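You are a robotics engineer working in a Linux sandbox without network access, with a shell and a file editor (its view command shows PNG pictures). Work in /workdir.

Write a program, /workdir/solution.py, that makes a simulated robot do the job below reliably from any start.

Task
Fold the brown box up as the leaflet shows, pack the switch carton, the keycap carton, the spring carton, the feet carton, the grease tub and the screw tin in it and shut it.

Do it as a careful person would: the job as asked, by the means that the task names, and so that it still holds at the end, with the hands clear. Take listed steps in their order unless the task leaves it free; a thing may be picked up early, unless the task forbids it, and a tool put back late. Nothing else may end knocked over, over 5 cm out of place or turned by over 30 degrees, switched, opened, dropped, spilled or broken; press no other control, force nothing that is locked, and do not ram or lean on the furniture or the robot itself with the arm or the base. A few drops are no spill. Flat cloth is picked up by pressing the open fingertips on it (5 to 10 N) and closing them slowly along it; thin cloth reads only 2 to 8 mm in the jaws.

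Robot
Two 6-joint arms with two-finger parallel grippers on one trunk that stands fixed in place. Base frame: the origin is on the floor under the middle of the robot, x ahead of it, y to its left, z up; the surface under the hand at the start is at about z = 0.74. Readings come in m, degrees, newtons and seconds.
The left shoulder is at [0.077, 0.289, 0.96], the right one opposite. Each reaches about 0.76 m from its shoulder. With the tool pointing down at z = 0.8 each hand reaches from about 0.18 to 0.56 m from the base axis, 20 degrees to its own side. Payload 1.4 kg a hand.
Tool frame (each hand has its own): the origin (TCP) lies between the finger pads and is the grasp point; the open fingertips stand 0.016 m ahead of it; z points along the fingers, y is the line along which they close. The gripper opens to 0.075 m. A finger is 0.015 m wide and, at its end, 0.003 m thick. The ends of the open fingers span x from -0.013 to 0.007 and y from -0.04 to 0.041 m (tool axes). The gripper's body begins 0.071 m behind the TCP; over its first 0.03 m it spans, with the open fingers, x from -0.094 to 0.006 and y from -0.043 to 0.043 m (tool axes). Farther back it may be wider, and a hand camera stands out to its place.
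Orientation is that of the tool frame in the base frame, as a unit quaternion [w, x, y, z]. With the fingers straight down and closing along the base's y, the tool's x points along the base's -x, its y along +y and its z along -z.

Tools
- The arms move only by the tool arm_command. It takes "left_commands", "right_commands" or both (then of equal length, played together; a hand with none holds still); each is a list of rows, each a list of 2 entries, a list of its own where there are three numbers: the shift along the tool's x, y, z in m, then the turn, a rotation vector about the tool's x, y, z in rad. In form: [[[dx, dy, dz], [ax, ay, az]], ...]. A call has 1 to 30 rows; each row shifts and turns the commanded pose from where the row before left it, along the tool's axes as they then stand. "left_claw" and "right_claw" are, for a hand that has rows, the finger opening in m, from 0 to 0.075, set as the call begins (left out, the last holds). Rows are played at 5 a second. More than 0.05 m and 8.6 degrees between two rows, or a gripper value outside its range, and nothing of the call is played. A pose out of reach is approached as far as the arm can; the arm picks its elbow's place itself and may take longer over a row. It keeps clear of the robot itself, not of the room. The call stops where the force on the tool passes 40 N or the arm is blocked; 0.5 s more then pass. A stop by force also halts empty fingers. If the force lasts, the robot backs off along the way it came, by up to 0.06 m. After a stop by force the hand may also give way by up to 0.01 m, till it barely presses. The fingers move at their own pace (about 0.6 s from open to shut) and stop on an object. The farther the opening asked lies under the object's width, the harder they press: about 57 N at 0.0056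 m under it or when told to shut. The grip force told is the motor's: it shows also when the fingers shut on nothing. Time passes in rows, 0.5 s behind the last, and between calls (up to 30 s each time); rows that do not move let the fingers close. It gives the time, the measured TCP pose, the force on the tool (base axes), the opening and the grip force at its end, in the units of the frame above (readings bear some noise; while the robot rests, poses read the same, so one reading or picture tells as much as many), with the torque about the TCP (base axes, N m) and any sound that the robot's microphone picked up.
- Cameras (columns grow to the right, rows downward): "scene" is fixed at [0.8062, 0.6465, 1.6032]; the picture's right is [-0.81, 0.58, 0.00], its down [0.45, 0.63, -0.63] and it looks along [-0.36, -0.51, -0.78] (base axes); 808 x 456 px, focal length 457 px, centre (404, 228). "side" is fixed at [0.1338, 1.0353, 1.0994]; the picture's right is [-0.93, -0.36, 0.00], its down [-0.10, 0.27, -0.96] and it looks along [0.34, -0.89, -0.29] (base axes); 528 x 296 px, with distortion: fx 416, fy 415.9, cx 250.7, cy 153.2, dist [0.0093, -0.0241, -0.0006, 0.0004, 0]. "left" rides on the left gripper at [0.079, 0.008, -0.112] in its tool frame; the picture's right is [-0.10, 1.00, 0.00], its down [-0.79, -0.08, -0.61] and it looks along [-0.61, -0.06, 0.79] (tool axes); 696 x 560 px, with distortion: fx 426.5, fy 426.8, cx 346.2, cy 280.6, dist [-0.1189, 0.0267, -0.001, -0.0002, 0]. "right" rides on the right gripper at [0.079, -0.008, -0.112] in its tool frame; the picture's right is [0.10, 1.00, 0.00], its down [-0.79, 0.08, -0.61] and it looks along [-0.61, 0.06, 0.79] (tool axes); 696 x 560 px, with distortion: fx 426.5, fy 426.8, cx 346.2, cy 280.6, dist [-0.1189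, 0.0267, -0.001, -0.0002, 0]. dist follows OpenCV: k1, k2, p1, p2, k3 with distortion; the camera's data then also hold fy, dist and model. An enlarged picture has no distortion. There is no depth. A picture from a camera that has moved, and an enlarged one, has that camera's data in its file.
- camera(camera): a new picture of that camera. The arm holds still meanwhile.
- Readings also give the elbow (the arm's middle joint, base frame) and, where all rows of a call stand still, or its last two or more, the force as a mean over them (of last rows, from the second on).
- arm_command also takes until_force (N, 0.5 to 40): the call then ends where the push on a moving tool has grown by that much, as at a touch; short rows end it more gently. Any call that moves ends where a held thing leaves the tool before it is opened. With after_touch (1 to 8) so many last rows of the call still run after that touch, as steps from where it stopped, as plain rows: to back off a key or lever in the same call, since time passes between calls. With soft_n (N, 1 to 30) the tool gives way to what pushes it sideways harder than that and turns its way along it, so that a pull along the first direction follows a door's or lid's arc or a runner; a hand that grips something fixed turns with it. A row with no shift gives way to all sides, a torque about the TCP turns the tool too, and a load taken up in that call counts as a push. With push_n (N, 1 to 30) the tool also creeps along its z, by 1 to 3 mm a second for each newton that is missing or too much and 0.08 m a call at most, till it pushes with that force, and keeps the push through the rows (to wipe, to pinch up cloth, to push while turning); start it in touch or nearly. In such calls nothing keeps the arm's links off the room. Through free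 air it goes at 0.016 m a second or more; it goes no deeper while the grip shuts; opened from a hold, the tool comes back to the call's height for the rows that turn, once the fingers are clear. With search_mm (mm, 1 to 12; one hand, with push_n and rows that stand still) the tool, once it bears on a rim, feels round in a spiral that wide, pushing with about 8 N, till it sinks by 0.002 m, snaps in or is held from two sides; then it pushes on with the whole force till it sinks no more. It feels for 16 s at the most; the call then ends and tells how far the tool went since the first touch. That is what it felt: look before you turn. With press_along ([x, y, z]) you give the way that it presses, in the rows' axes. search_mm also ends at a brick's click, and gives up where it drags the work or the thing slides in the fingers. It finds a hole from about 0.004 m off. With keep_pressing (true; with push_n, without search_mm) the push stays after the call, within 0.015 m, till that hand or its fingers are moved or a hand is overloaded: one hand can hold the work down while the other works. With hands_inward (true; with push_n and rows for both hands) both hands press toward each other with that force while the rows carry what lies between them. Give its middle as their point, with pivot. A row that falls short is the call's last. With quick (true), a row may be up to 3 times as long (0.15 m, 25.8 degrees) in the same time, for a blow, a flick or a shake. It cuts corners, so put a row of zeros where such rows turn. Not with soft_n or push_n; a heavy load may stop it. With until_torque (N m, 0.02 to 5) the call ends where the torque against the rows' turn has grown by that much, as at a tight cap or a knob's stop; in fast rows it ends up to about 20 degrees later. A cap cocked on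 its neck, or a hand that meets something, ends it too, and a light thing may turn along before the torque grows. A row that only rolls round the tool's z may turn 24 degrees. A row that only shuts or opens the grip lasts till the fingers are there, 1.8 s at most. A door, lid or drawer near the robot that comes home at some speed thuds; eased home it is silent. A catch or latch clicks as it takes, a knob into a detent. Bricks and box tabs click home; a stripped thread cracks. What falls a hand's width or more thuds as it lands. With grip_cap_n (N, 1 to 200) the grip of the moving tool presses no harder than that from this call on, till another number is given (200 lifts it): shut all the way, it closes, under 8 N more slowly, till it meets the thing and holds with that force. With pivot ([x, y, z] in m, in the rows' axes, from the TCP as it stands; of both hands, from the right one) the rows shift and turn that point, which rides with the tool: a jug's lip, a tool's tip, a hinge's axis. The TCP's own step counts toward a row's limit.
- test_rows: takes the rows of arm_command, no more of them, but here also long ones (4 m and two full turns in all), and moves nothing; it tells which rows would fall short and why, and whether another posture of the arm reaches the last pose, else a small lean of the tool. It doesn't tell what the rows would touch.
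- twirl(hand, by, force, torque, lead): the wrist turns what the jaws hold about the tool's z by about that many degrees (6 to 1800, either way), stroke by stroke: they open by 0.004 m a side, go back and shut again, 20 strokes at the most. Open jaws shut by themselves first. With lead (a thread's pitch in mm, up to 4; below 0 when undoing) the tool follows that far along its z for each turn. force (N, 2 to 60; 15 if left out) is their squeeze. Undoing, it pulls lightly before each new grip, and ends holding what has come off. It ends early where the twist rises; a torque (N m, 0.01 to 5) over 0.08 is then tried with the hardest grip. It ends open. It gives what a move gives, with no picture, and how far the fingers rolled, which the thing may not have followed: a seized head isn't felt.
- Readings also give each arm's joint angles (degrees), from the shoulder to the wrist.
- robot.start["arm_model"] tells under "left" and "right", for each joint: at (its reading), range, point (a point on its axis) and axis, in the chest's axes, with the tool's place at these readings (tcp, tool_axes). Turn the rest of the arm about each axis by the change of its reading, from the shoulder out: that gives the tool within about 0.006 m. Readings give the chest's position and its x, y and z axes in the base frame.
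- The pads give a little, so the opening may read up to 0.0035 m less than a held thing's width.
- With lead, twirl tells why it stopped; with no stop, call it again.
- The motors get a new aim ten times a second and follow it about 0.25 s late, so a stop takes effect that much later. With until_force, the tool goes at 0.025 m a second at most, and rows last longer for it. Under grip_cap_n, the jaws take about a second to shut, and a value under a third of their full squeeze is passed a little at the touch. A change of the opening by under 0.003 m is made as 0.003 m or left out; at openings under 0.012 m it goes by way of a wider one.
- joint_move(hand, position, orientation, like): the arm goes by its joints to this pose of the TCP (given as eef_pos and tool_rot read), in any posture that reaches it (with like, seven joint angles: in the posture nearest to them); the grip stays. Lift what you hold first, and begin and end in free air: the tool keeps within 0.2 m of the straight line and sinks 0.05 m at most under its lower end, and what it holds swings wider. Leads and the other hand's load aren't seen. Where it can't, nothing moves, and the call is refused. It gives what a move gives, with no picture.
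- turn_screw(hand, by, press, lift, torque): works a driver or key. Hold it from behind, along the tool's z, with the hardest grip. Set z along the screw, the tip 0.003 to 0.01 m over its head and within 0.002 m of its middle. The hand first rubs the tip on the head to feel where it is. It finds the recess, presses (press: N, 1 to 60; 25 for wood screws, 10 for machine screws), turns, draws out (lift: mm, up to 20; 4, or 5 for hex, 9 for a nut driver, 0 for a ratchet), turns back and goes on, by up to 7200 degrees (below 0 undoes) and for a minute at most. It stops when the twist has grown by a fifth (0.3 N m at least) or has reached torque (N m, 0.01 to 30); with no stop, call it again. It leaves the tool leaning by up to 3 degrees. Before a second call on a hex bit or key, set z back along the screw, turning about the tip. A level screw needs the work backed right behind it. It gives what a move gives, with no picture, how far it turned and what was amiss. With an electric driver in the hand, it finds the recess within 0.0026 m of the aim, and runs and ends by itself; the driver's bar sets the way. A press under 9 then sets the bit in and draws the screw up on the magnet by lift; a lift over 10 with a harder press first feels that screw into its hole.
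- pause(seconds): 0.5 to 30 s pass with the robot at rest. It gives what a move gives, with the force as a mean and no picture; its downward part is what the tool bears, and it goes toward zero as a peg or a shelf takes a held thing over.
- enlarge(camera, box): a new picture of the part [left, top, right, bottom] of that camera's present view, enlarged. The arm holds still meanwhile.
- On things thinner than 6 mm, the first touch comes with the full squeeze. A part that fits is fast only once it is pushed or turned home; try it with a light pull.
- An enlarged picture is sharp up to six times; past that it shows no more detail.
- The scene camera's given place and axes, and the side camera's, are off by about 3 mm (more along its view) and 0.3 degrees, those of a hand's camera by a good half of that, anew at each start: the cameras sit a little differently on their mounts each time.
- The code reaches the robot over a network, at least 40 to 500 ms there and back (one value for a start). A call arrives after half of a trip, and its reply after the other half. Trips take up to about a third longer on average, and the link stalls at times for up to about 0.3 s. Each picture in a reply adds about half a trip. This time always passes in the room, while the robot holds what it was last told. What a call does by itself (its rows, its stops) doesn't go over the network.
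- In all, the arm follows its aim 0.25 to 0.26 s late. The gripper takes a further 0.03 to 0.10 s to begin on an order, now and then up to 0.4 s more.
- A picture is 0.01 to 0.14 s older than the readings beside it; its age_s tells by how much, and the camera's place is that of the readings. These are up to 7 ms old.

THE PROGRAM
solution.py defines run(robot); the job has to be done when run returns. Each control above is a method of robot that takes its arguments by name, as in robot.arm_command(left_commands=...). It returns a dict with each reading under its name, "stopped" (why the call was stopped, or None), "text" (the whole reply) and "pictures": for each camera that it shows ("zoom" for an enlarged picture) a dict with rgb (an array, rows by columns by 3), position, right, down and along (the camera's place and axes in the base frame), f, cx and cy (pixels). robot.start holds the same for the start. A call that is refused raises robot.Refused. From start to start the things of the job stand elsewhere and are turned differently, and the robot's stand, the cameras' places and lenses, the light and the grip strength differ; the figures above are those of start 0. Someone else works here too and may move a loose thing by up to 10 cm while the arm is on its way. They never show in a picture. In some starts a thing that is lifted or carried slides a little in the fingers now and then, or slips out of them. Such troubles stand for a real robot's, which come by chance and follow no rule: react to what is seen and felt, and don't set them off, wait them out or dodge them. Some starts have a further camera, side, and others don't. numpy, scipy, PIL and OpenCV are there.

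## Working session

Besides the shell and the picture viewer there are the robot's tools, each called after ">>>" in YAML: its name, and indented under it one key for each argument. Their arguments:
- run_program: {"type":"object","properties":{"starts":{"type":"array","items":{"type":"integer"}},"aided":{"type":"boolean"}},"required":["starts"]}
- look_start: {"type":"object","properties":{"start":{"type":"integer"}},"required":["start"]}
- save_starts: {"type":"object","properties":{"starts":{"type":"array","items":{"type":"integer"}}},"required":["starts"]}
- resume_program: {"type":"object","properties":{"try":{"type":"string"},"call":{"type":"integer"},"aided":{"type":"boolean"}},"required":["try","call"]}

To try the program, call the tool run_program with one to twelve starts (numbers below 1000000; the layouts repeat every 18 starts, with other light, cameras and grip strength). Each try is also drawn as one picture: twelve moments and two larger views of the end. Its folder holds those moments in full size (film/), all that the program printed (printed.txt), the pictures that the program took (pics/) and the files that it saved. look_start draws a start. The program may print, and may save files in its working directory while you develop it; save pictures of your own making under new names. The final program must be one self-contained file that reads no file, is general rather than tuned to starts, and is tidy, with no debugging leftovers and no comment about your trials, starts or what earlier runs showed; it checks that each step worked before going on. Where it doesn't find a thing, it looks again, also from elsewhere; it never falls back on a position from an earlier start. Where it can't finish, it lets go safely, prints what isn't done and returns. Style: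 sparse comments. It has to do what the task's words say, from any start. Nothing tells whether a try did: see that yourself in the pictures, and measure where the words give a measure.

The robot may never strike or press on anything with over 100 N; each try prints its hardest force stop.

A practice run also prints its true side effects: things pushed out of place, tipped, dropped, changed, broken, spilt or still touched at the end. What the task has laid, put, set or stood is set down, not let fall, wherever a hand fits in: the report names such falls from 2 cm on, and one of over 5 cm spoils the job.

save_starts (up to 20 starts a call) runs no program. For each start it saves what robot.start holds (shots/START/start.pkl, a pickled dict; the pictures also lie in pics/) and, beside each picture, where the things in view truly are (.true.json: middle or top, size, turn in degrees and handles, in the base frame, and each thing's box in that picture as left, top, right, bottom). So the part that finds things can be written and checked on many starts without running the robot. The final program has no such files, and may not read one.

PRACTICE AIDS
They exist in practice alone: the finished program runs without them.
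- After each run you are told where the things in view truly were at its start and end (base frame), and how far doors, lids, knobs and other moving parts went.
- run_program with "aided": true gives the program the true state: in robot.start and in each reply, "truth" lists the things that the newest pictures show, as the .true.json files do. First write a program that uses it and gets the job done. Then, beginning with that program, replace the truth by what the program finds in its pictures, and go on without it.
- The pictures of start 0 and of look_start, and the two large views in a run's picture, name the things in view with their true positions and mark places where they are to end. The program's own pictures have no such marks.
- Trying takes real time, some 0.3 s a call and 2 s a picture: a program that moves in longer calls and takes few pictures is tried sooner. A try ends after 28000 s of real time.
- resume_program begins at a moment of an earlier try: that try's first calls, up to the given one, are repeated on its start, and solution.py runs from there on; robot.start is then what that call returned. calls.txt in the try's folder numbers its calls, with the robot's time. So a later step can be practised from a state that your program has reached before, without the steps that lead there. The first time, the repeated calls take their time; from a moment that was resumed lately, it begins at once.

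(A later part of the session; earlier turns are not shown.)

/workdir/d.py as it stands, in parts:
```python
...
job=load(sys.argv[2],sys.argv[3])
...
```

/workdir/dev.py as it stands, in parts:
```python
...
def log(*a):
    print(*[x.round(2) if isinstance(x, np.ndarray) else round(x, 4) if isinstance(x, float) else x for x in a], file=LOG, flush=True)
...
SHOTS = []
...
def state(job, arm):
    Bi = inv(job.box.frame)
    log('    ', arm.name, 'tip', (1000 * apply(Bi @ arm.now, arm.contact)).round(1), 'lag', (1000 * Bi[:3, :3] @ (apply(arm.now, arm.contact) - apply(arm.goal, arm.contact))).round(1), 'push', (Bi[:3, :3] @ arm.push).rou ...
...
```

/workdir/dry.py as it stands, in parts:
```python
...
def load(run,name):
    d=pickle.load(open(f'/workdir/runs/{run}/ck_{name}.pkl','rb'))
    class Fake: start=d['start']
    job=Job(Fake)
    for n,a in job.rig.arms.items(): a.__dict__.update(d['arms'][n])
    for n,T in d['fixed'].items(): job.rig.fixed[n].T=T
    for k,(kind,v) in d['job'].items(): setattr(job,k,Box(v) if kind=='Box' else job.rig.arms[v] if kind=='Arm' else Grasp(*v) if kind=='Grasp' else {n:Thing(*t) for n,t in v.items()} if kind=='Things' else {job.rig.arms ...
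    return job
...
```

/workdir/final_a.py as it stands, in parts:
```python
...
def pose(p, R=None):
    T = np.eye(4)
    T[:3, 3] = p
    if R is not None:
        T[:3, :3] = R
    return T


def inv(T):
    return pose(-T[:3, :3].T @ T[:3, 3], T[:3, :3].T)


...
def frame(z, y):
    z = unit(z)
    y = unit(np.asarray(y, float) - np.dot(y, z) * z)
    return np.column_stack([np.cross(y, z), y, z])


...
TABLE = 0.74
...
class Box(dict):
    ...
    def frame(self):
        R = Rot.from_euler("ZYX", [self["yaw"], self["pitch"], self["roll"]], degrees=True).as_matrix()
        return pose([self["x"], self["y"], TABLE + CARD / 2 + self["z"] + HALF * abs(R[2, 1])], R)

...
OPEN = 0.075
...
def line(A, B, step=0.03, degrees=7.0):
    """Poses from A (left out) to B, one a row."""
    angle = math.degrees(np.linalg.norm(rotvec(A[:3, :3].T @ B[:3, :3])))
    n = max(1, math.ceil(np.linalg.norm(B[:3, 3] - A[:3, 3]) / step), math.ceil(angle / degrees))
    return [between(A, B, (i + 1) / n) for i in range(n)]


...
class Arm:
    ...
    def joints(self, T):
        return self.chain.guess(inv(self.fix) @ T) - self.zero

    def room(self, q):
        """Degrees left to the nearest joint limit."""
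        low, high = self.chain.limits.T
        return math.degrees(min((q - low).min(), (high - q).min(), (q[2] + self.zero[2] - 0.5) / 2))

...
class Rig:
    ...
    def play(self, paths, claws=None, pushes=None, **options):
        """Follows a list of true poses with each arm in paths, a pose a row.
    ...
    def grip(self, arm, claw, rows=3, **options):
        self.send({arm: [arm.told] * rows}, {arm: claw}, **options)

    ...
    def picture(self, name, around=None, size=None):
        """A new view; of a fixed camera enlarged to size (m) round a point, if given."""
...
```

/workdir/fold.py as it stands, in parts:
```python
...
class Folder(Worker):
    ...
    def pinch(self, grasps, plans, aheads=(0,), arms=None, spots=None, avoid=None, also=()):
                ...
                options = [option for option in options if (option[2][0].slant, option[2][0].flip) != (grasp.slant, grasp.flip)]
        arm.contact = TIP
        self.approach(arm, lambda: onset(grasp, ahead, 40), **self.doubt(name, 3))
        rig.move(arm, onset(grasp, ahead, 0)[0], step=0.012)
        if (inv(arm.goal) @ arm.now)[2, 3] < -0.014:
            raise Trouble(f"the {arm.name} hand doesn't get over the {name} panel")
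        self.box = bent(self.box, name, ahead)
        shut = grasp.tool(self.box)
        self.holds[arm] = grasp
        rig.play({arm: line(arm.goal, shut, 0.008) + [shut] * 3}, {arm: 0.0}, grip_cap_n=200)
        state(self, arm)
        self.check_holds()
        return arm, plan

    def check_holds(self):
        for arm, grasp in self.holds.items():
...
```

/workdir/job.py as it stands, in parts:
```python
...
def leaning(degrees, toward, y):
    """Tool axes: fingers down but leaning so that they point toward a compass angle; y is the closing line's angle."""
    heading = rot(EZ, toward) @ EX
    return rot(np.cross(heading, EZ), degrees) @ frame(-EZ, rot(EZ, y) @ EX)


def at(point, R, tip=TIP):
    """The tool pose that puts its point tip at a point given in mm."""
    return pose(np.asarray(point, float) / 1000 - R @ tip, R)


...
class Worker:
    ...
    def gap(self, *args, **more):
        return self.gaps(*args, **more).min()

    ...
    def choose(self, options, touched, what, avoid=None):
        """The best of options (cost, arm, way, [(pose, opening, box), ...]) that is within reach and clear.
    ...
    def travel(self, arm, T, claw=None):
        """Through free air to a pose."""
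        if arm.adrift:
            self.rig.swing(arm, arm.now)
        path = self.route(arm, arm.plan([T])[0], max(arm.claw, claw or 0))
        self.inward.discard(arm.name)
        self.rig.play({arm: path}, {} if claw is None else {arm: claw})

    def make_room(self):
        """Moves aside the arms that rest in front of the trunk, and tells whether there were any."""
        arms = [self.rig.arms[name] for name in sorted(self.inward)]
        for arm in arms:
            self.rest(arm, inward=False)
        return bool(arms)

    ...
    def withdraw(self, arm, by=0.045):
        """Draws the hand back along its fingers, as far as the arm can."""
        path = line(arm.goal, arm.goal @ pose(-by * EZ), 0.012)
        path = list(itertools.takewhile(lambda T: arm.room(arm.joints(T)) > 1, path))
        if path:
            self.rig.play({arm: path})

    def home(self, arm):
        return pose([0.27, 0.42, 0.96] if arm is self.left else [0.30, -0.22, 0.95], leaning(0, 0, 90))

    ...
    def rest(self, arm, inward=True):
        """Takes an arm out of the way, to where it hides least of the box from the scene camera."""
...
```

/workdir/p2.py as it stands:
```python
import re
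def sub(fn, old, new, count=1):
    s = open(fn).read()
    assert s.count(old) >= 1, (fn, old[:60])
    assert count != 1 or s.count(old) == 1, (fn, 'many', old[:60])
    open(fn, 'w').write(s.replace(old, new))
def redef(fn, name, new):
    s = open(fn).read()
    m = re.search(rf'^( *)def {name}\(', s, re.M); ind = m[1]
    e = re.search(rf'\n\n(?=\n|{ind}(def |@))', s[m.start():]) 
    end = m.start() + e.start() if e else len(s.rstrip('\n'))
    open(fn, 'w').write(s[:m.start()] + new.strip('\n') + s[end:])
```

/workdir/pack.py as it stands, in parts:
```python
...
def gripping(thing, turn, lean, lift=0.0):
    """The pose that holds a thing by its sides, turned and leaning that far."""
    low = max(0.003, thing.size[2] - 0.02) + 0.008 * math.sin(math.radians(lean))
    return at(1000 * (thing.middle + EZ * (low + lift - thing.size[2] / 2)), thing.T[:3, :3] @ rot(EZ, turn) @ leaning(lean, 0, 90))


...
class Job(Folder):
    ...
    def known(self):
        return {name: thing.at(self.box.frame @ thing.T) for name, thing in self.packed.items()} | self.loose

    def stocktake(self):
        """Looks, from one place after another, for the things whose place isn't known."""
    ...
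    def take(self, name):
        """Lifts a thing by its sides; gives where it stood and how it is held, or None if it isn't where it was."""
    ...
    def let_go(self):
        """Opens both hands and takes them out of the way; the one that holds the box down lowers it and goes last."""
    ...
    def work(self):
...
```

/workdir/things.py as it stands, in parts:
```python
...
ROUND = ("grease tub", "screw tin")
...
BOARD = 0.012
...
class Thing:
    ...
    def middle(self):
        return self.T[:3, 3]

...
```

```bash
cd /workdir && sed -n 1,324p act.py | grep -v "^$" | sed -n 95,300p
```

```text
        """The pose to command: the wanted joints, led by their lag and bent by the wanted push."""
        T, J = self.chain.jacobian(self.want + self.zero)
        torque = J.T @ np.r_[self.push, np.cross(T[:3, :3] @ self.contact, self.push)]
        T = self.chain.forward(np.clip(self.want + self.lead + torque / STIFFNESS, *(self.chain.limits + [0.01, -0.01]).T))
        clear = apply(T, BODY) - PLATFORM
        return shifted(T, -EX * min(0, 0.003 + clear[clear[:, 2] < 0, 0].min(initial=0)))
    def give(self, way):
        """How far the touching point gives for each newton along a way."""
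        T, J = self.chain.jacobian(self.want + self.zero)
        J = J[:3] + np.cross(J[3:].T, T[:3, :3] @ self.contact).T
        return J / STIFFNESS @ J.T @ way
    def missing(self, way):
        """The push along a way that would make up for how far the touching point trails its goal."""
        return -way @ self.miss / (way @ self.give(way))
    def bow(self):
        """How far the aim lies from the wanted pose."""
        return np.linalg.norm(self.aim()[:3, 3] - self.chain.forward(self.want)[:3, 3])
    def advance(self, q, push):
        lag = self.lag()
        self.lead = np.clip(self.lead + 2 * (q - self.want), -lag, lag)
        self.want, self.push = q, np.array(push, float)
        return self.aim()
    def bones(self, q):
        """The arm's middle line, from its foot to the wrist's motor."""
        chain, links = self.chain, self.chain.links(q + self.zero)
        points = (0, chain.points[0]), (1, chain.points[1]), (2, chain.points[2]), (2, chain.knee), (3, chain.points[3]), \
            (5, apply(chain.tool, chain.wrist)), (3, chain.motor)
        return apply(self.fix, [apply(links[j], point) for j, point in points])
    def solids(self, q):
        ball, joints = block(*[(-0.04, 0.04)] * 3), self.bones(q)
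        return [apply(self.true(q), part) for part in hand_solids(self.opening, 0.006) + [CAMERA]] + [
            np.r_[a + ball, b + ball] for a, b in zip(joints[:-1], joints[1:])]
    def cloud(self, q, opening):
        """Points on the fingers and their load, points on the rest of the hand, and points along the arm's bones."""
        T, joints = self.true(q), self.bones(q)
        fingers = np.r_[FINGER + EY * opening / 2, (FINGER + EY * opening / 2) * [1, -1, 1], self.load]
        return apply(T, fingers), apply(T, BODY), spine(joints)
    def hull(self, poses=None):
        """What the arm takes up now, or at all these poses."""
        postures = [self.q] if poses is None else map(self.joints, poses)
        fingers, body, bones = map(np.concatenate, zip(*[self.cloud(q, self.claw) for q in postures]))
        return [(cKDTree(np.r_[fingers[::4], body]), 0.0), (cKDTree(bones), BONE)]
class Rig:
    """Moves both arms by true poses and takes pictures."""
    def __init__(self, robot):
        self.robot = robot
        self.arms = {name: Arm(name, robot.start) for name in OTHER}
        self.left, self.right = self.arms["left"], self.arms["right"]
        self.fixed = {name: View(picture) for name, picture in robot.start["pictures"].items() if name not in OTHER}
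        self.reply, self.clicks = None, 0
    def call(self, control, **arguments):
        try:
            reply = getattr(self.robot, control)(**arguments)
        except self.robot.Refused as refusal:
            for arm in self.arms.values():
                arm.restart()
                arm.adrift = True
            raise Trouble(f"a call was refused: {refusal}") from refusal
        if "left_eef_pos" in reply:
            self.reply = reply
            self.clicks += sum(line.count("click") for line in reply["text"].splitlines() if line.startswith("heard"))
            for arm in self.arms.values():
                arm.update(reply)
        return reply
    def send(self, aims, claws, **options):
        """Plays commanded poses, a list for each moving arm."""
        for arm, claw in claws.items():
            arm.claw = claw
        arguments = {arm.name + "_claw": float(claw) for arm, claw in claws.items()}
        aims = list(zip(*[[(arm, T) for T in poses] for arm, poses in aims.items()]))
        while aims:
            rows, reached = {arm: [] for arm, _ in aims[0]}, []
            while aims and len(reached) < 30:
                n = max(len(line(arm.told, T, 0.048, 8.3)) for arm, T in aims[0])
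                reached.append([(arm, between(arm.told, T, 1 / n)) for arm, T in aims[0]])
                for arm, T in reached[-1]:
                    d, arm.told = inv(arm.told) @ T, T
                    rows[arm].append([d[:3, 3].tolist(), rotvec(d[:3, :3]).tolist()])
                del aims[:n == 1]
            reply = self.call("arm_command", **{arm.name + "_commands": rows[arm] for arm in rows}, **arguments, **options)
            arguments = {}
            short = [max(float(m) / 0.012, float(degrees) / 6) for m, degrees in re.findall(SHORTFALL, reply["text"])]
            parted = re.search(PARTING, reply["stopped"] or "")
            # Open jaws that only lean on the card may lose touch with it for a moment.
            harmless = parted and self.arms[parted[2]].claw > 0
            if parted and not harmless:
                self.arms[parted[2]].load = np.zeros((0, 3))
            for arm in rows:
                arm.adrift |= bool(reply["stopped"] or short)
                if harmless:
                    arm.told = arm.chain.forward(arm.q)
                elif reply["stopped"] or max(short, default=0) > 1:
                    arm.restart()
            if harmless:
                aims = reached[min(int(parted[1]), len(reached)) - 1:] + aims
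            elif reply["stopped"] or max(short, default=0) > 1:
                raise Trouble(f"a move was stopped: {reply['stopped'] or 'out of reach'}")
    def play(self, paths, claws=None, pushes=None, **options):
        """Follows a list of true poses with each arm in paths, a pose a row.
        pushes gives an arm's force on the work: one to ramp to, or one for each row."""
        claws, pushes = claws or {}, pushes or {}
        plans = {arm: arm.plan(path) for arm, path in paths.items()}
        plans.update({arm: [arm.want] for arm in list(claws) + list(pushes) if arm not in plans})
        n = max(map(len, plans.values()))
        for arm, plan in plans.items():
            push = np.array(pushes.get(arm, arm.push), float)
            push = list(np.linspace(arm.push, push, len(plan) + 1)[1:] if push.ndim == 1 else push)
            plans[arm] = list(zip(plan + plan[-1:] * (n - len(plan)), push + push[-1:] * (n - len(push))))
        aims = {arm: [] for arm in plans}
        for i in range(n):
            for arm, plan in plans.items():
                aims[arm].append(arm.advance(*plan[i]))
            # A long call whose aim lies far beyond the touch would count as a blocked arm.
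            if i == n - 1 or any(len(aims[arm]) > 1 and arm.bow() > 0.048 for arm in plans):
                self.send(aims, claws, **options)
                aims, claws = {arm: [] for arm in plans}, {}
    def move(self, arm, *goals, step=0.03, degrees=7.0, claw=None, push=None, **options):
        path = [arm.goal]
        for T in goals:
            path += line(path[-1], T, step, degrees)
        self.play({arm: path[1:]}, {} if claw is None else {arm: claw}, {} if push is None else {arm: push}, **options)
    def press(self, arm, push, rows=2):
        self.play({arm: [arm.goal] * rows}, pushes={arm: push})
    def track(self, arm, T, ways, claw=None, share=0.0):
        """One step against the card's spring; along each of ways (direction, least, most) the push grows by what was missing.
        The other hand pushes back with a share of that."""
        push = sum(way * np.clip(way @ arm.push + 0.6 * arm.missing(way), least, most) for way, least, most in ways)
        other, pushes = self.arms[OTHER[arm.name]], {arm: push}
        if share:
            pushes[other] = np.r_[-share * push[:2], other.push[2]]
        self.play({arm: [T]}, {} if claw is None else {arm: claw}, pushes)
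    def grip(self, arm, claw, rows=3, **options):
        self.send({arm: [arm.told] * rows}, {arm: claw}, **options)
    def settle(self, arm, within=0.0008, tries=4):
        """In free air: works off what the joints' friction has left."""
        for _ in range(tries):
            if np.linalg.norm(arm.miss) < within:
                break
            miss = arm.want - arm.q
            way = np.sign(miss) * (np.abs(miss) > 0.001)
            held = (arm.lead + miss) * way
            arm.lead = np.where(way == 0, arm.lead, way * np.maximum(held, 0.6 * arm.lag()))
            self.send({arm: [arm.aim()] * 2}, {})
    def swing(self, arm, T):
        """By the joints, through free air; also tells the arm its aim afresh."""
        q = arm.plan([T])[0]
        aim = arm.chain.forward(q)
        self.call("joint_move", hand=arm.name, position=aim[:3, 3].tolist(), orientation=to_quat(aim[:3, :3]),
                  like=np.degrees(np.insert(q, 2, 0)).tolist())
        arm.restart(q)
        arm.adrift = False
    def picture(self, name, around=None, size=None):
        """A new view; of a fixed camera enlarged to size (m) round a point, if given."""
        if name in self.arms:
            arm = self.arms[name]
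            view = View(self.call("camera", camera=name)["pictures"][name], arm.now @ arm.mount)
            view.q = arm.q
            view.hide([apply(arm.now, part) for part in hand_solids(arm.opening, 0.002)])
            other = self.arms[OTHER[name]]
            view.hide(other.solids(other.q))
            return view
        whole = self.fixed[name]
        if around is None:
            view = View(self.call("camera", camera=name)["pictures"][name], whole.T)
        else:
            half = 0.5 * size * whole.f[0] / np.linalg.norm(around - whole.T[:3, 3]) * whole.size / whole.size[1]
            half = np.minimum(half, whole.size / 2 - 1)
            middle = np.clip(whole.pixels(around), half, whole.size - half)
            reply = self.call("enlarge", camera=name, box=[int(v) for v in np.r_[middle - half, middle + half]])
            view = View(reply["pictures"]["zoom"])
            view.T = whole.T @ inv(whole.told) @ view.told
        for arm in self.arms.values():
            view.hide(arm.solids(arm.q))
        return view
```

```bash
cd /workdir && cat lg2.sh; grep -n -i "force on the tool" -B14 -A6 runs/099_start44/printed.txt | cut -c1-260 | head -50; ls runs/099_start44 | head -30
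```

```text
#!/bin/bash
# lg2.sh run from-regex lines cols
sed -n "/$2/,\$p" runs/$1/log.txt | sed -E 's/np\.(float|int)64//g; s/ [nf][bf]e=(8[89]|9[01])//g; s/\[\{.*\) ([-0-9.]+ of)/ \1/; s/ +/ /g; s/ tilt 0//; s/ push \[ ?-?0\. -?0\. -?0\. ?\]//' | grep -v -E '^ ?(File|~|\^|experiment|job.work|step\(\)|Traceback)' | cut -c1-${4:-170} | head -${3:-50}
1:Trouble raising the sides: a move was stopped: stopped in row 3 (left hand): the force on the tool passed its limit at 40 N (the readings are from after the stop); the commanded pose is now the measured one.
2-Trouble making the front wall: the tabs haven't clicked into their slots.
3-Trouble packing the switch carton: a move was stopped: stopped in row 7 (right hand): the held thing left the tool; the commanded pose is now the measured one.
4-The box is folded, packed and shut.
calls.txt
ck_0.pkl
ck_1.pkl
ck_10.pkl
ck_11.pkl
ck_12.pkl
ck_13.pkl
ck_2.pkl
ck_3.pkl
ck_4.pkl
ck_5.pkl
ck_6.pkl
ck_7.pkl
ck_8.pkl
ck_9.pkl
ck_near.pkl
ck_rolled.pkl
film
film.png
log.txt
look1015.pkl
look104.pkl
look107.pkl
look124.pkl
look128.pkl
look137.pkl
look141.pkl
look160.pkl
look163.pkl
look184.pkl
```

```bash
cd /workdir && for s in 304 306 309; do echo $s; grep "force on" runs/101_start$s/printed.txt | cut -c1-600; done; sed -n 1,20p runs/101_start304/calls.txt | head -5; sed -n 1,112p act.py | grep -v "^$" | head -95
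```

```text
304
Trouble raising the sides: a move was stopped: stopped in row 3 (left hand): the force on the tool passed its limit at 40 N (the readings are from after the stop); the commanded pose is now the measured one.
306
Trouble raising the sides: a move was stopped: stopped in row 4 (left hand): the force on the tool passed its limit at 40 N (the readings are from after the stop); the commanded pose is now the measured one.
309
Trouble raising the sides: a move was stopped: stopped in row 4 (left hand): the force on the tool passed its limit at 40 N (the readings are from after the stop); the commanded pose is now the measured one.
1 1.5 s joint_move
2 3.0 s joint_move
3 10.5 s arm_command
4 12.0 s arm_command
5 12.2 s camera
# ---------------------------------------------------------------- the arms
STIFFNESS = np.array([80.0, 80, 80, 10, 10, 10])
OPEN = 0.075
TIP = np.array([0.0, 0.0, 0.0155])
def surface(solids, step=0.009):
    points = []
    for corners in solids:
        for a, b, c in corners[ConvexHull(corners).simplices]:
            n = math.ceil(max(map(np.linalg.norm, (a - b, b - c, c - a))) / step)
            points += [a + (i * (b - a) + j * (c - a)) / n for i in range(n + 1) for j in range(n + 1 - i)]
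    points = np.array(points)
    return points[np.unique(np.round(points / step), axis=0, return_index=True)[1]]
CAMERA = block((-0.02, 0.105), (-0.02, 0.02), (-0.14, -0.105))
BODY = surface(hand_solids(0)[:2] + [CAMERA], 0.012)
FINGER = surface(hand_solids(0)[5:], 0.006)
BONE = 0.038
PLATFORM = np.array([0.163, 0.0, 0.865])
SHORTFALL = r"short by ([\d.]+) m and ([\d.]+) degrees"
PARTING = r"row (\d+) \((\w+) hand\): the held thing left"
class Trouble(Exception):
    """A step did not work."""
class NoWay(Trouble):
    """No hand gets at something."""
def between(A, B, u):
    turn = Rot.from_rotvec(u * rotvec(A[:3, :3].T @ B[:3, :3])).as_matrix()
    return pose(A[:3, 3] + u * (B[:3, 3] - A[:3, 3]), A[:3, :3] @ turn)
def line(A, B, step=0.03, degrees=7.0):
    """Poses from A (left out) to B, one a row."""
    angle = math.degrees(np.linalg.norm(rotvec(A[:3, :3].T @ B[:3, :3])))
    n = max(1, math.ceil(np.linalg.norm(B[:3, 3] - A[:3, 3]) / step), math.ceil(angle / degrees))
    return [between(A, B, (i + 1) / n) for i in range(n)]
def shifted(T, by):
    return pose(T[:3, 3] + by, T[:3, :3])
def spine(joints):
    return np.concatenate([np.linspace(a, b, n, endpoint=False) for a, b, n in zip(joints, joints[1:], (2, 10, 2, 10, 3, 2))] + [joints[-1:]])
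class Arm:
    """One arm: what it reads, what it was told, and how its true pose differs from both."""
    def __init__(self, name, start):
        self.name = name
        self.chain = Chain(start["arm_model"][name], pose(start["chest position"], np.array(start["chest axes"]).T))
        self.zero = np.zeros(6)
        self.fix = np.eye(4)
        self.claw = OPEN
        self.adrift = False
        self.load = np.zeros((0, 3))
        self.update(start)
        self.mount = inv(self.chain.forward(self.q)) @ View(start["pictures"][name]).told
        self.restart()
    def update(self, reply):
        told = pose(reply[self.name + "_eef_pos"], from_quat(reply[self.name + "_tool_rot"]))
        self.q = self.chain.solve(told, np.radians(reply[self.name + "_joint angles"])[[0, 1, 3, 4, 5, 6]])
        self.opening = reply[self.name + "_opening"]
        self.force = np.array(reply[self.name + "_contact_force"])
    def restart(self, q=None):
        self.want = (self.q if q is None else q).copy()
        self.lead = np.zeros(6)
        self.push, self.contact = np.zeros(3), TIP
        self.told = self.chain.forward(self.want)
    def true(self, q):
        return self.fix @ self.chain.forward(q + self.zero)
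    @property
    def now(self):
        return self.true(self.q)
    @property
    def goal(self):
        return self.true(self.want)
    @property
    def miss(self):
        """Where the touching point is, seen from its goal."""
        return apply(self.now, self.contact) - apply(self.goal, self.contact)
    def joints(self, T):
        return self.chain.guess(inv(self.fix) @ T) - self.zero
    def room(self, q):
        """Degrees left to the nearest joint limit."""
        low, high = self.chain.limits.T
        return math.degrees(min((q - low).min(), (high - q).min(), (q[2] + self.zero[2] - 0.5) / 2))
    def plan(self, path):
        """The joints for each pose of a path, which may also hold joints."""
        out = []
        for T in path:
            if T.ndim == 1:
```

```bash
cd /workdir && grep -n "TROUBLE" runs/099_start44/log.txt | cut -c1-120; n=$(grep -n "TROUBLE" runs/099_start44/log.txt | head -1 | cut -d: -f1); sed -n "$((n-22)),$((n+22))p" runs/099_start44/log.txt | sed -E 's/np\.(float|int)64//g; s/ +/ /g' | cut -c1-210; echo; grep -h "choose the far panel\|choose the near panel" runs/099*/log.txt runs/100*/log.txt | sed -E 's/np\.(float|int)64//g; s/^[0-9. ]*//' | awk '{$NF="";$(NF-1)="";$(NF-2)="";print}' | cut -c1-62 | sed -E 's/\[.*//' | sort | uniq -c | sort -rn | head -30
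```

```text
58:TROUBLE raising the sides a move was stopped: stopped in row 3 (left hand): the force on the tool passed its limit at
143:TROUBLE making the front wall the tabs haven't clicked into their slots
236:TROUBLE packing the switch carton a move was stopped: stopped in row 7 (right hand): the held thing left the tool; t
 left tip [-66.1 -46.3 29.9] lag [ 1.6 -1.3 7. ] push [0. 0. 0.] F [-2.6 1.7 4. ] open 2.5 grip 54.8
look 104 0.77/250 0.58/139 [ 1.1 0.6 -0.2] err -3.4 12.0 1.6 near=87/85 nfe=-6/-5 nbe=-7/-6
CHECKPOINT near call 104
choose the near panel left ((33, 0, 0, -1), (4. -6.4 of 91
look 107 0.74/252 0.65/113 [1.9 1. 0.3] err -3.4 12.0 1.6 near=86/85
 left tip [-102.4 1.8 32. ] lag [-1.1 1.8 -1. ] push [0. 0. 0.] F [-2. 0.9 -0.4] open 2.2 grip 54.6
 left tip [-99.4 0.5 31.8] lag [1.8 0.5 0.3] push [-0.7 0.2 1.5] F [ 0.1 -0.6 0. ] open 2.2 grip 55.1
look 124 0.85/226 0.53/121 [ 1. -0.9 0.6] err -3.3 12.0 1.5 near=85/86
choose the near panel left ((33, -42, 0, -1), ( -6.1 of 7
look 128 0.82/237 0.65/97 [ 1. -0. 0.6] err -3.4 11.8 1.5 near=85/86
 left tip [-101.6 42.4 32.9] lag [-0.7 0.4 -0.1] push [0. 0. 0.] F [-1.3 -0.2 0.3] open 2.2 grip 54.9
look 137 0.82/278 err -3.3 11.2 1.6 front=0/0 back=-0/9 lid=20/8 far=-0/? ffe=1/?
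choose the far front ear panel right ((38, 0, -10, -1), 10, [{'x': -4.0 of 90
look 141 0.84/272 0.79/93 [0.2 0.2 1. ] err -3.3 10.1 1.5 back=0/9 ffe=1/1
 right tip [ 131.9 -115. -1.1] lag [ 0.3 0.3 -8.1] push [0. 0. 0.] F [-1.3 -1.5 -0.2] open 2.2 grip 55.2
[5] far up | x 0.3935 y 0.2034 yaw -12.1 z 0.787 tilt 19 ffe=10 near=91 nbe=-6 back=9 far=84
 left tip [-103.4 40.2 32.6] lag [-0.7 5. 1.2] push [0. 0. 0.] F [ 0.2 0.6 -1. ] open 2.2 grip 54.7
 right tip [ 97.3 -115.7 31.2] lag [-0.2 -0.3 0.6] push [0. 0. 0.] F [1.7 1.2 0.1] open 2.2 grip 54.3
look 160 0.77/217 0.76/105 [ 1.6 -0.5 0.3] err -3.3 11.8 1.7 lid=-0/0 near=85/86 far=48/? ffe=1/?
choose the far panel left ((33, -25, 0, 1), 40, [{'x': n 8.8 of 173
look 163 0.70/231 0.56/111 [-1.1 0.2 -1.2] err -3.5 11.6 1.6 far=47/47
 TEXT 168 stopped in row 3 (left hand): the force on the tool passed its limit at 40 N (the readings are from after the stop); the commanded pose is now the measured one
TROUBLE raising the sides a move was stopped: stopped in row 3 (left hand): the force on the tool passed its limit at 40 N (the readings are from after the stop); the commanded pose is now the measured one
[6] trouble | x 0.4102 y 0.1931 yaw -11.4 z 0.742 tilt 0 far=87 ffe=1 near=85
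 left tip [121.7 -25.9 37.9] lag [0. 0. 0.] push [0. 0. 0.] F [0.4 0.3 0.8] open 2.2 grip 55.3
 right tip [ -15.1 -440.4 192.2] lag [ 0.1 -1.9 -0.8] push [0. 0. 0.] F [-0.4 0.5 -0.3] open 25.9 grip 0.1
choose a place to look from left [[-0.2531 0.8884 0.383 0.27 ] -3.2 of 355
choose a place to look from right [[-0.1228 -0.9848 0.1228 0.3 ] -7.8 of 356
look 184 0.72/351 0.70/250 0.69/333 [-0.6 0.3 0.5] err -3.8 11.7 1.7 near=87/85 far=50/?
CHECKPOINT near call 184
choose the far panel left ((33, -25, 0, 1), 40, [{'x': n 7.9 of 283
look 187 0.68/243 0.54/108 [-1.8 0.1 -0.9] err -3.4 11.8 1.7 far=50/50
 left tip [107. -24.9 37.2] lag [5.5 0.1 4.2] push [0. 0. 0.] F [ 3.1 -0.7 0. ] open 2.2 grip 55.1
[7] far 150 | x 0.3944 y 0.2010 yaw -14.9 z 0.742 tilt 0 far=143 ffe=-11 fbe=-11 near=85
 left tip [ 72.9 -25.8 23.9] lag [ 3.2 -0.8 5.6] push [0. 0. 0.] F [-1. -0.4 4.4] open 4.0 grip 55.2
look 203 0.71/231 0.49/126 [-0.1 -0.5 -1.1] err -3.5 11.7 1.7 far=89/88 ffe=-16/-13 fbe=-14/-14
CHECKPOINT 1 call 203
choose the near front ear panel left ((42, (-8.0), np.flo -4.2 of 135
choose a place to hold the box down right (('inner', 75, -172), 25, np.i 5.6 of 499
look 211 0.91/116 0.51/79 [ 1.3 -0.5 -0.3] err -4.1 11.8 1.7 nfe=-7/-5
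 left tip [-107.2 -120. 37.5] lag [ 1.3 -0.4 -0.3] push [0. 0. 0.] F [-0.7 0.9 1. ] open 2.2 grip 55.0
[8] near front ear 152.0 | x 0.3946 y 0.2002 yaw -14.0 z 0.742 tilt 0 nfe=151 near=87 ffe=-13 nbe=-5
 left tip [-81.1 -41.4 39.1] lag [ 2.4 -0.5 0.1] push [0. 0. 0.] F [ 1.1 -0.9 -0.7] open 2.2 grip 54.8
look 226 0.69/119 0.56/199 [-0.3 0.2 0.9] err -2.8 11.6 1.7 nfe=88/89
choose the near back ear panel left ((42, (8.0), np.floa -4.2 of 135

     21 choose the near panel left ((33, -42, 20, -1),   
     20 choose the near panel left ((33, -42, 0, -1), (   
     11 choose the near panel left ((33, 0, 0, -1), (5.   
      9 choose the far panel left ((33, 0, 0, 1), 40, 
      9 choose the far panel left ((33, -25, 0, 1), 40, 
      4 choose the near panel left ((33, 45, 20, -1), 40, 
      4 choose the near panel left ((33, 0, 0, -1), (3.   
      3 choose the near panel left ((33, 0, 30, -1), 25, 
      3 choose the near panel left ((33, 0, 0, -1), (4.   
      3 choose the near panel left ((33, -25, 10, 1), 40, 
      2 choose the near panel left ((33, 0, 30, -1), 0, 
      2 choose the near panel left ((33, -25, 20, -1), 25, 
      2 choose the far panel left ((33, 0, 0, -1), 40, 
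      1 choose the near panel left ((33, 45, 30, -1), 5, 
      1 choose the near panel left ((33, 45, 30, -1), 15, 
      1 choose the near panel left ((33, 45, 20, -1), 0, 
      1 choose the near panel left ((33, 25, 30, -1), 40, 
      1 choose the near panel left ((33, 25, 20, -1), 40, 
      1 choose the near panel left ((33, 0, 20, -1), 25, 
      1 choose the near panel left ((33, 0, 20, -1), 15, 
      1 choose the near panel left ((33, 0, 20, -1), 0, 
      1 choose the near panel left ((33, 0, 10, 1), 40, 
      1 choose the near panel left ((33, 0, 0, -1), (8.   
      1 choose the near panel left ((33, 0, 0, -1), (6.   
      1 choose the near panel left ((33, 0, 0, -1), (1.   
      1 choose the near panel left ((33, 0, -10, -1), 40, 
      1 choose the near panel left ((33, -25, 20, -1), 5, 
      1 choose the near panel left ((33, -25, 0, 1), 40, 
      1 choose the far panel left ((33, 0, 0, 1), 25, 
```

```bash
cd /workdir && cat mk.sh; cat all.py; ls *.py | tr '\n' ' '; grep -n "def state" -A14 dev.py 2>/dev/null | head -40
```

```text
#!/bin/bash
# usage: mk.sh exp.py [run checkpoint]
cd /workdir
if [ -n "$2" ]; then R="('$2','$3')"; grep -h "CHECKPOINT $3 " runs/$2/log.txt; else R=None; fi
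(cat kin.py see.py things.py act.py job.py fold.py pack.py devvis.py dev.py; echo "RESUME=$R"; cat $1) > solution.py
python3 -m py_compile solution.py
def experiment(job):
    job.work()
    snap(job,'end',size=0.4)
act.py all.py bench.py bench2.py bench3.py d.py dev.py devbase.py devvis.py dry.py e1.py e10.py e11.py e12.py e13.py e14.py e15.py e16.py e17.py e2.py e3.py e4.py e5.py e6.py e7.py e70.py e71.py e72.py e8.py e80.py e81.py e82.py e83.py e84.py e85.py e9.py e90.py e91.py e92.py e93.py e94.py ed.py ed2.py ed3.py ed4.py exp.py exp1.py exp2.py final.py final_a.py fold.py fold_old.py fold_v2.py fold_v3.py h1.py h2.py job.py kin.py lib.py p1.py p2.py p3.py pack.py pp.py see.py see_v1.py see_v2.py sh.py solution.py strict.py sum.py t1.py t10.py t11.py t12.py t13.py t14.py t15.py t16.py t17.py t18.py t19.py t2.py t20.py t21.py t22.py t23.py t24.py t25.py t26.py t27.py t28.py t29.py t3.py t30.py t31.py t32.py t33.py t34.py t35.py t36.py t37.py t38.py t39.py t4.py t40.py t5.py t50.py t51.py t52.py t53.py t6.py t60.py t61.py t62.py t63.py t64.py t7.py t70.py t71.py t72.py t73.py t74.py t8.py t80.py t81.py t82.py t83.py t84.py t9.py things.py things_v1.py tidy.py tv.py v.py vis.py 60:def state(job, arm):
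61-    Bi = inv(job.box.frame)
62-    log('    ', arm.name, 'tip', (1000 * apply(Bi @ arm.now, arm.contact)).round(1), 'lag', (1000 * Bi[:3, :3] @ (apply(arm.now, arm.contact) - apply(arm.goal, arm.contact))).round(1), 'push', (Bi[:3, :3] @ arm.push).round(1), 'F', (Bi[:3, :3] @ arm.force).round(1), 'open', round(1000 * arm.opening, 1), 'grip', (job.rig.reply or {}).get(arm.name + '_grasp_force'))
63-def finish(cols=3, width=540):
64-    if SHOTS:
65-        ims = [cv2.resize(s[1], None, fx=width / s[1].shape[1], fy=width / s[1].shape[1], interpolation=cv2.INTER_AREA) if s[1].shape[1] / s[1].shape[0] > 1.5 else cv2.resize(s[1][:440], (int(width * 0.564 * 696 / 440), int(width * 0.564)), interpolation=cv2.INTER_AREA) for s in SHOTS]
66-        for k in range(0, len(ims), 12):
67-            tile(ims[k:k + 12], f'sheet{k // 12}.png', cols, 1.0, [f'{i} {s[0]}' for i, s in enumerate(SHOTS)][k:k + 12])
68-        for i, s in enumerate(SHOTS): Image.fromarray(s[1]).save(f'shot{i}.jpg', quality=90)
69-def run(robot):
70-    import traceback
71-    job = begin(robot)
72-    try:
73-        experiment(job)
74-    except Exception:
```

```bash
cd /workdir && sed -n 1,59p dev.py | cut -c1-260; sed -n 74,90p dev.py | cut -c1-200; sed -n 1,60p see.py
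```

```text
import pickle, os
LOG = open('log.txt', 'w')
def log(*a):
    print(*[x.round(2) if isinstance(x, np.ndarray) else round(x, 4) if isinstance(x, float) else x for x in a], file=LOG, flush=True)
_call = Rig.call
def _counted(self, control, **k):
    self.calls = getattr(self, 'calls', 0) + 1
    r = _call(self, control, **k)
    if 'truth' in r: self.truth = r['truth']
    if r.get('text'):
        for l in r['text'].split('\n'):
            if not l.startswith(('left_', 'right_', 'chest', 'clock', 'left joints', 'right joints', 'taken', 'stops so far')) and 'times; it has' not in l: log('   TEXT', self.calls, l)
    return r
Rig.call = _counted
def _plain(o):
    if isinstance(o, Box): return ('Box', dict(o))
    if isinstance(o, View): return ('View', {k: v for k, v in o.__dict__.items() if k not in ('light',)})
    if isinstance(o, Arm): return ('Arm', o.name)
    if isinstance(o, Grasp): return ('Grasp', (o.name, o.r, o.along, o.slant, o.flip, o.inset))
    if isinstance(o, dict) and o and all(isinstance(t, Thing) for t in o.values()): return ('Things', {k: (t.name, t.T, t.size) for k, t in o.items()})
    if isinstance(o, dict) and o and all(isinstance(t, Grasp) for t in o.values()): return ('Holds', {k.name: _plain(t)[1] for k, t in o.items()})
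    return ('raw', o)
def save(job, name):
    d = dict(calls=job.rig.calls, start=job.start0,
             arms={n: {k: v for k, v in a.__dict__.items() if k != 'chain'} for n, a in job.rig.arms.items()},
             fixed={n: v.T for n, v in job.rig.fixed.items()},
             job={k: _plain(v) for k, v in job.__dict__.items() if k not in ('rig', 'left', 'right', 'start0')})
    pickle.dump(d, open(f'ck_{name}.pkl', 'wb')); log('CHECKPOINT', name, 'call', job.rig.calls)
def begin(robot):
    if not RESUME:
        job = Job(robot); job.start0 = {k: v for k, v in robot.start.items()}; job.rig.calls = 0
        return job
    d = pickle.load(open(f'/workdir/runs/{RESUME[0]}/ck_{RESUME[1]}.pkl', 'rb'))
    class Fake:
        start = d['start']
    job = Job(Fake); job.rig.robot = robot; job.start0 = d['start']; job.rig.calls = d['calls']
    for n, a in job.rig.arms.items(): a.__dict__.update(d['arms'][n])
    for n, T in d['fixed'].items(): job.rig.fixed[n].T = T
    for k, (kind, v) in d['job'].items(): setattr(job, k, Box(v) if kind == 'Box' else job.rig.arms[v] if kind == 'Arm' else Grasp(*v) if kind == 'Grasp' else {n: Thing(*t) for n, t in v.items()} if kind == 'Things' else {job.rig.arms[n]: Grasp(*t) for n, t in
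    return job
SHOTS = []
def snap(job, label, around=(0, 0, 30), size=0.25, cams=('scene',), truth=True):
    for c in cams:
        v = job.rig.picture(c, apply(job.box.frame, np.array(around) / 1000), size) if c not in OTHER else job.rig.picture(c)
        SHOTS.append((label, v.rgb))
    msg = ''
    if truth and getattr(job.rig, 'truth', None):
        try:
            tb = true_box(job.rig.truth); b = [t for t in job.rig.truth if t['name'] == 'brown box'][0]
            msg = f"x {tb['x']:.4f} y {tb['y']:.4f} yaw {tb['yaw']:.1f} z {b['centre'][2]} tilt {b.get('tilt')} " + ' '.join(f'{k}={tb[k]:.0f}' for k in tb.known if abs(tb[k]) > 0.5)
            job.tb = tb
        except Exception as e: msg = repr(e)
    log(f'[{len(SHOTS) - 1}]', label, '|', short(msg))
def short(m):
    for a in ('near', 'far'):
        for b in ('front', 'back'): m = m.replace(f'{a} {b} ear', a[0] + b[0] + 'e')
    return m
    except Exception:
        log(traceback.format_exc()[-900:]); print('FAILED')
    finally:
        finish()
def check(job, views, report, free, arm):
    msg = ''
    if getattr(job.rig, 'truth', None):
        try:
            tb = true_box(job.rig.truth); b = job.box
            msg = f"err {1000*(b['x']-tb['x']):.1f} {1000*(b['y']-tb['y']):.1f} {b['yaw']-tb['yaw']:.1f} " + ' '.join(f"{k}={b[k]:.0f}/{tb[k]:.0f}" if k in tb.known else f"{k}={b[k]:.0f}/?" for k in N
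        except Exception as e: msg = repr(e)
    else: msg = ' '.join(f"{k}={job.box[k]:.3g}" for k in free)
    fx = (1000 * (apply(arm.fix, arm.now[:3, 3]) - arm.now[:3, 3])).round(1) if arm else ''
    log('look', job.rig.calls, ' '.join(f'{share(r):.2f}/{int(r[1].sum())}' for r in report), fx, short(msg))
    if KEEPVIEWS:
        pickle.dump(dict(views=[dict(rgb=cv2.imencode('.jpg', v.rgb, [1, 95])[1], T=v.T, f=v.f, centre=v.centre, dist=v.dist, hidden=cv2.imencode('.png', v.hidden)[1]) for v in views], box=dict(job.bo
KEEPVIEWS = True


# ---------------------------------------------------------------- the box

TABLE = 0.74
CARD = 0.003
FOLD = 0.001
HALF = 0.0815
LOST = 30


def _blank():
    """Panels as name: (parent, hinge point, hinge axis, outline); flat, in mm.

    x runs from the near side to the far side, y from the front wall to the lid."""
    def mirrored(half):
        return half + [(-x, y) for x, y in reversed(half)]

    panels = {
        "base": (None, (0, 0), (1, 0), mirrored([(101.5, -81.5), (101.5, 81.5)])),
        "front": ("base", (0, -81.5), (-1, 0), mirrored([(102.5, -134.5), (102.5, -81.5)])),
        "rim": ("front", (0, -134.5), (-1, 0), mirrored([(98.7, -141.5), (98.7, -134.5)])),
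        "inner": ("rim", (0, -141.5), (-1, 0), mirrored([(96, -192.7), (98.7, -141.5)])),
        "back": ("base", (0, 81.5), (1, 0), mirrored([(101.5, 81.5), (101.5, 134.5)])),
        "lid": ("back", (0, 134.5), (1, 0), mirrored([(97, 134.5), (97, 287.7)])),
        "tuck": ("lid", (0, 287.7), (1, 0), mirrored([(91.5, 287.7), (81, 331)])),
    }
    for name, s in (("near", -1), ("far", 1)):
        def side(points):
            return [(s * x, y) for x, y in points][::s]

        ear = [(104.5, 78), (153, 78), (153, 119), (143, 138), (104.5, 138)]
        panels[name] = ("base", (s * 101.5, 0), (0, -s), side([(101.5, -78), (154.5, -78), (154.5, 78), (101.5, 78)]))
        panels[name + " front ear"] = (name, (0, -78), (-1, 0), side([(x, -y) for x, y in reversed(ear)]))
        panels[name + " back ear"] = (name, (0, 78), (1, 0), side(ear))
        panels[name + " wing"] = ("lid", (s * 97, 0), (0, -s), side(
            [(97, 141), (107, 143), (115, 149), (129, 167), (142.3, 191.5), (142.3, 263), (97, 281)]))
    return {name: (parent, np.r_[point, 0] / 1000, np.r_[axis, 0.0], np.c_[outline, np.zeros(len(outline))] / 1000)
            for name, (parent, point, axis, outline) in panels.items()}


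PANELS = _blank()
NAMES = list(PANELS)
SLOTS = [np.array([(s * 0.0375, -0.0736, 0), (s * 0.074, -0.0736, 0), (s * 0.074, -0.078, 0), (s * 0.0375, -0.078, 0)])[::s]
         for s in (1, -1)]
PLACE = ("x", "y", "yaw", "z", "roll", "pitch")
STOPS = {"front": 91, "back": 91}


class Box(dict):
    """Where the base lies (m, degrees; z is that of its lower edge) and how far each crease is folded (degrees)."""

    def __init__(self, *args, **values):
        super().__init__({key: 0.0 for key in PLACE + tuple(NAMES[1:])})
        self.update(*args, **values)

    def but(self, *args, **values):
        other = Box(self)
        other.update(*args, **values)
        return other
```

```bash
cd /workdir && cp fold.py fold_v4.py && cp pack.py pack_v4.py && cp things.py things_v4.py && cp job.py job_v4.py && python3 - <<'E'
from p2 import *
sub('fold.py','''        self.holds[arm] = grasp
        rig.play({arm: line(arm.goal, shut, 0.008) + [shut] * 3}, {arm: 0.0}, grip_cap_n=200)
''','''        self.holds[arm] = grasp
        if ahead > 20 and name in ("near", "far"):
            # A light grip lets the wall slide between the fingers while they turn it upright.
            rig.play({arm: line(arm.goal, shut, 0.008) + [shut] * 2}, {arm: 0.0}, grip_cap_n=10)
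            state(self, arm)
        rig.play({arm: line(arm.goal, shut, 0.008) + [shut] * 3}, {arm: 0.0}, grip_cap_n=200)
''')
E
grep -n "def keep" -A8 dev.py devvis.py | cut -c1-330
cat > e95.py <<'E'
def dump(job, view, tag):
    t = {x['name']: x for x in job.rig.truth}
    pickle.dump(dict(rgb=cv2.imencode('.png', view.rgb)[1], T=view.T, f=view.f, centre=view.centre, dist=view.dist, hidden=cv2.imencode('.png', view.hidden)[1],
                     box=dict(job.box), offset=job.offset, truth=t, tag=tag, known={k: (v.T, v.size) for k, v in job.known().items()}), open(f'drop{job.rig.calls}.pkl', 'wb'))
def experiment(job):
    job.last = 1
    job.work()
    rng = np.random.default_rng(int(1e5 * abs(job.start0['right_eef_pos'][0])) + int(1e4 * abs(job.start0['right_contact_force'][0])))
    rig, arm = job.rig, job.right
    job.rest(job.left); job.make_room()
    job.stocktake()
    job.stock = BOARD + 0.002
    job.berth = lambda *a: None
    for name in ROUND[::-1]:
        try:
            if name not in job.loose: log('no', name); continue
            held = job.take(name)
            if not held: continue
            thing, turn, lean = held
            rel = inv(gripping(thing, turn, lean)) @ thing.T
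            want = rng.choice([90, 125]); where = rng.choice(['mat', 'table', 'card'])
            log('want', name, want, where)
            options = []
            for k in range(40000):
                R = Rot.random(random_state=rng).as_matrix()
                tilt = math.degrees(math.acos((R @ rel[:3, :3])[2, 2]))
                if not (abs(tilt - want) < 12 or want > 100 and tilt > want): continue
                p = thing.middle[:2] + rng.normal(size=2) * 0.01 if where == 'mat' else np.array([rng.uniform(0.38, 0.52), rng.uniform(-0.02, 0.03)]) if where == 'table' else job.box.frame[:2, 3] + [0, -0.02] + rng.normal(size=2) * 0.02
                h = rng.uniform(0.0, 0.07)
                T = pose([*p, TABLE + 0.03 + (BOARD if where == 'mat' else 0) + h], R @ rel[:3, :3]) @ inv(rel)
                options.append((600 * h, arm, T, [(T, 0.06, job.box)]))
                if len(options) > 2500: break
            T = job.choose(options, (), 'drop')[1]
            job.travel(arm, T)
            rig.grip(arm, 0.06, 4)
            arm.load = arm.load[:0]
            job.withdraw(arm)
        except Trouble as e:
            log('T', e); job.let_go()
    for place in [((400, -130, 950), 0, 0), ((380, 30, 930), 10, 45), ((460, -170, 920), 15, 20), ((300, -60, 950), 0, 30), ((380, 110, 940), 15, 50), None]:
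        T = job.home(arm) if place is None else at(place[0], leaning(place[1], place[2], place[2] + 90))
        if arm.room(arm.joints(T)) < 3 or job.gap(arm, arm.joints(T), OPEN) < 0.01: log('skip', place); continue
        job.travel(arm, T, OPEN)
        view = rig.picture("right") if place else rig.picture("scene", np.array([0.46, 0.0, TABLE]), 0.5)
        dump(job, view, str(place))
    SHOTS.append(('end', view.rgb))
    log('END', [(x['name'], {k: v for k, v in x.items() if k not in ('name', 'box')}) for x in rig.truth if x['name'] in ROUND])
E
./mk.sh e95.py; cat dr.sh; cat d.py | head -30
```

```text
dev.py:96:def keep(job, view, name=None):
dev.py-97-    tr = {t['name']: t for t in getattr(job.rig, 'truth', None) or []}
dev.py-98-    msg = ''
dev.py-99-    for k, t in job.known().items():
dev.py-100-        if name in (None, k):
dev.py-101-            e = (1000 * (t.middle - tr[k]['centre'])).round(0).astype(int).tolist() if k in tr else '?'
dev.py-102-            msg += f" {k[:3]} {'P' if k in job.packed else 'L'} {t.score:.2f} {e}" + (f" {(math.degrees(math.atan2(t.T[1, 0], t.T[0, 0])) - tr[k]['yaw'] + 90) % 180 - 90:.0f}" if k in tr and not t.round else '')
dev.py-103-    log('things', job.rig.calls, name or '', msg)
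dev.py-104-    v = view
#!/bin/bash
# usage: dr.sh last first_seed n
cd /workdir; h=$(( $3 / 2 ))
OMP_NUM_THREADS=1 timeout 570 python3 t36.py $1 $(seq $2 $(( $2 + h - 1 ))) > o1.txt 2>&1 &
OMP_NUM_THREADS=1 timeout 570 python3 t36.py $1 $(seq $(( $2 + h )) $(( $2 + $3 - 1 ))) > o2.txt 2>&1; wait
grep -hv "^Trouble\|^The box" o1.txt o2.txt | sed "s/'//g; s/ carton//g" | cut -c1-260
from dry import *
exec(open(sys.argv[1]).read())
job=load(sys.argv[2],sys.argv[3])
try: experiment(job)
except Trouble as e: print('TROUBLE',e)
```

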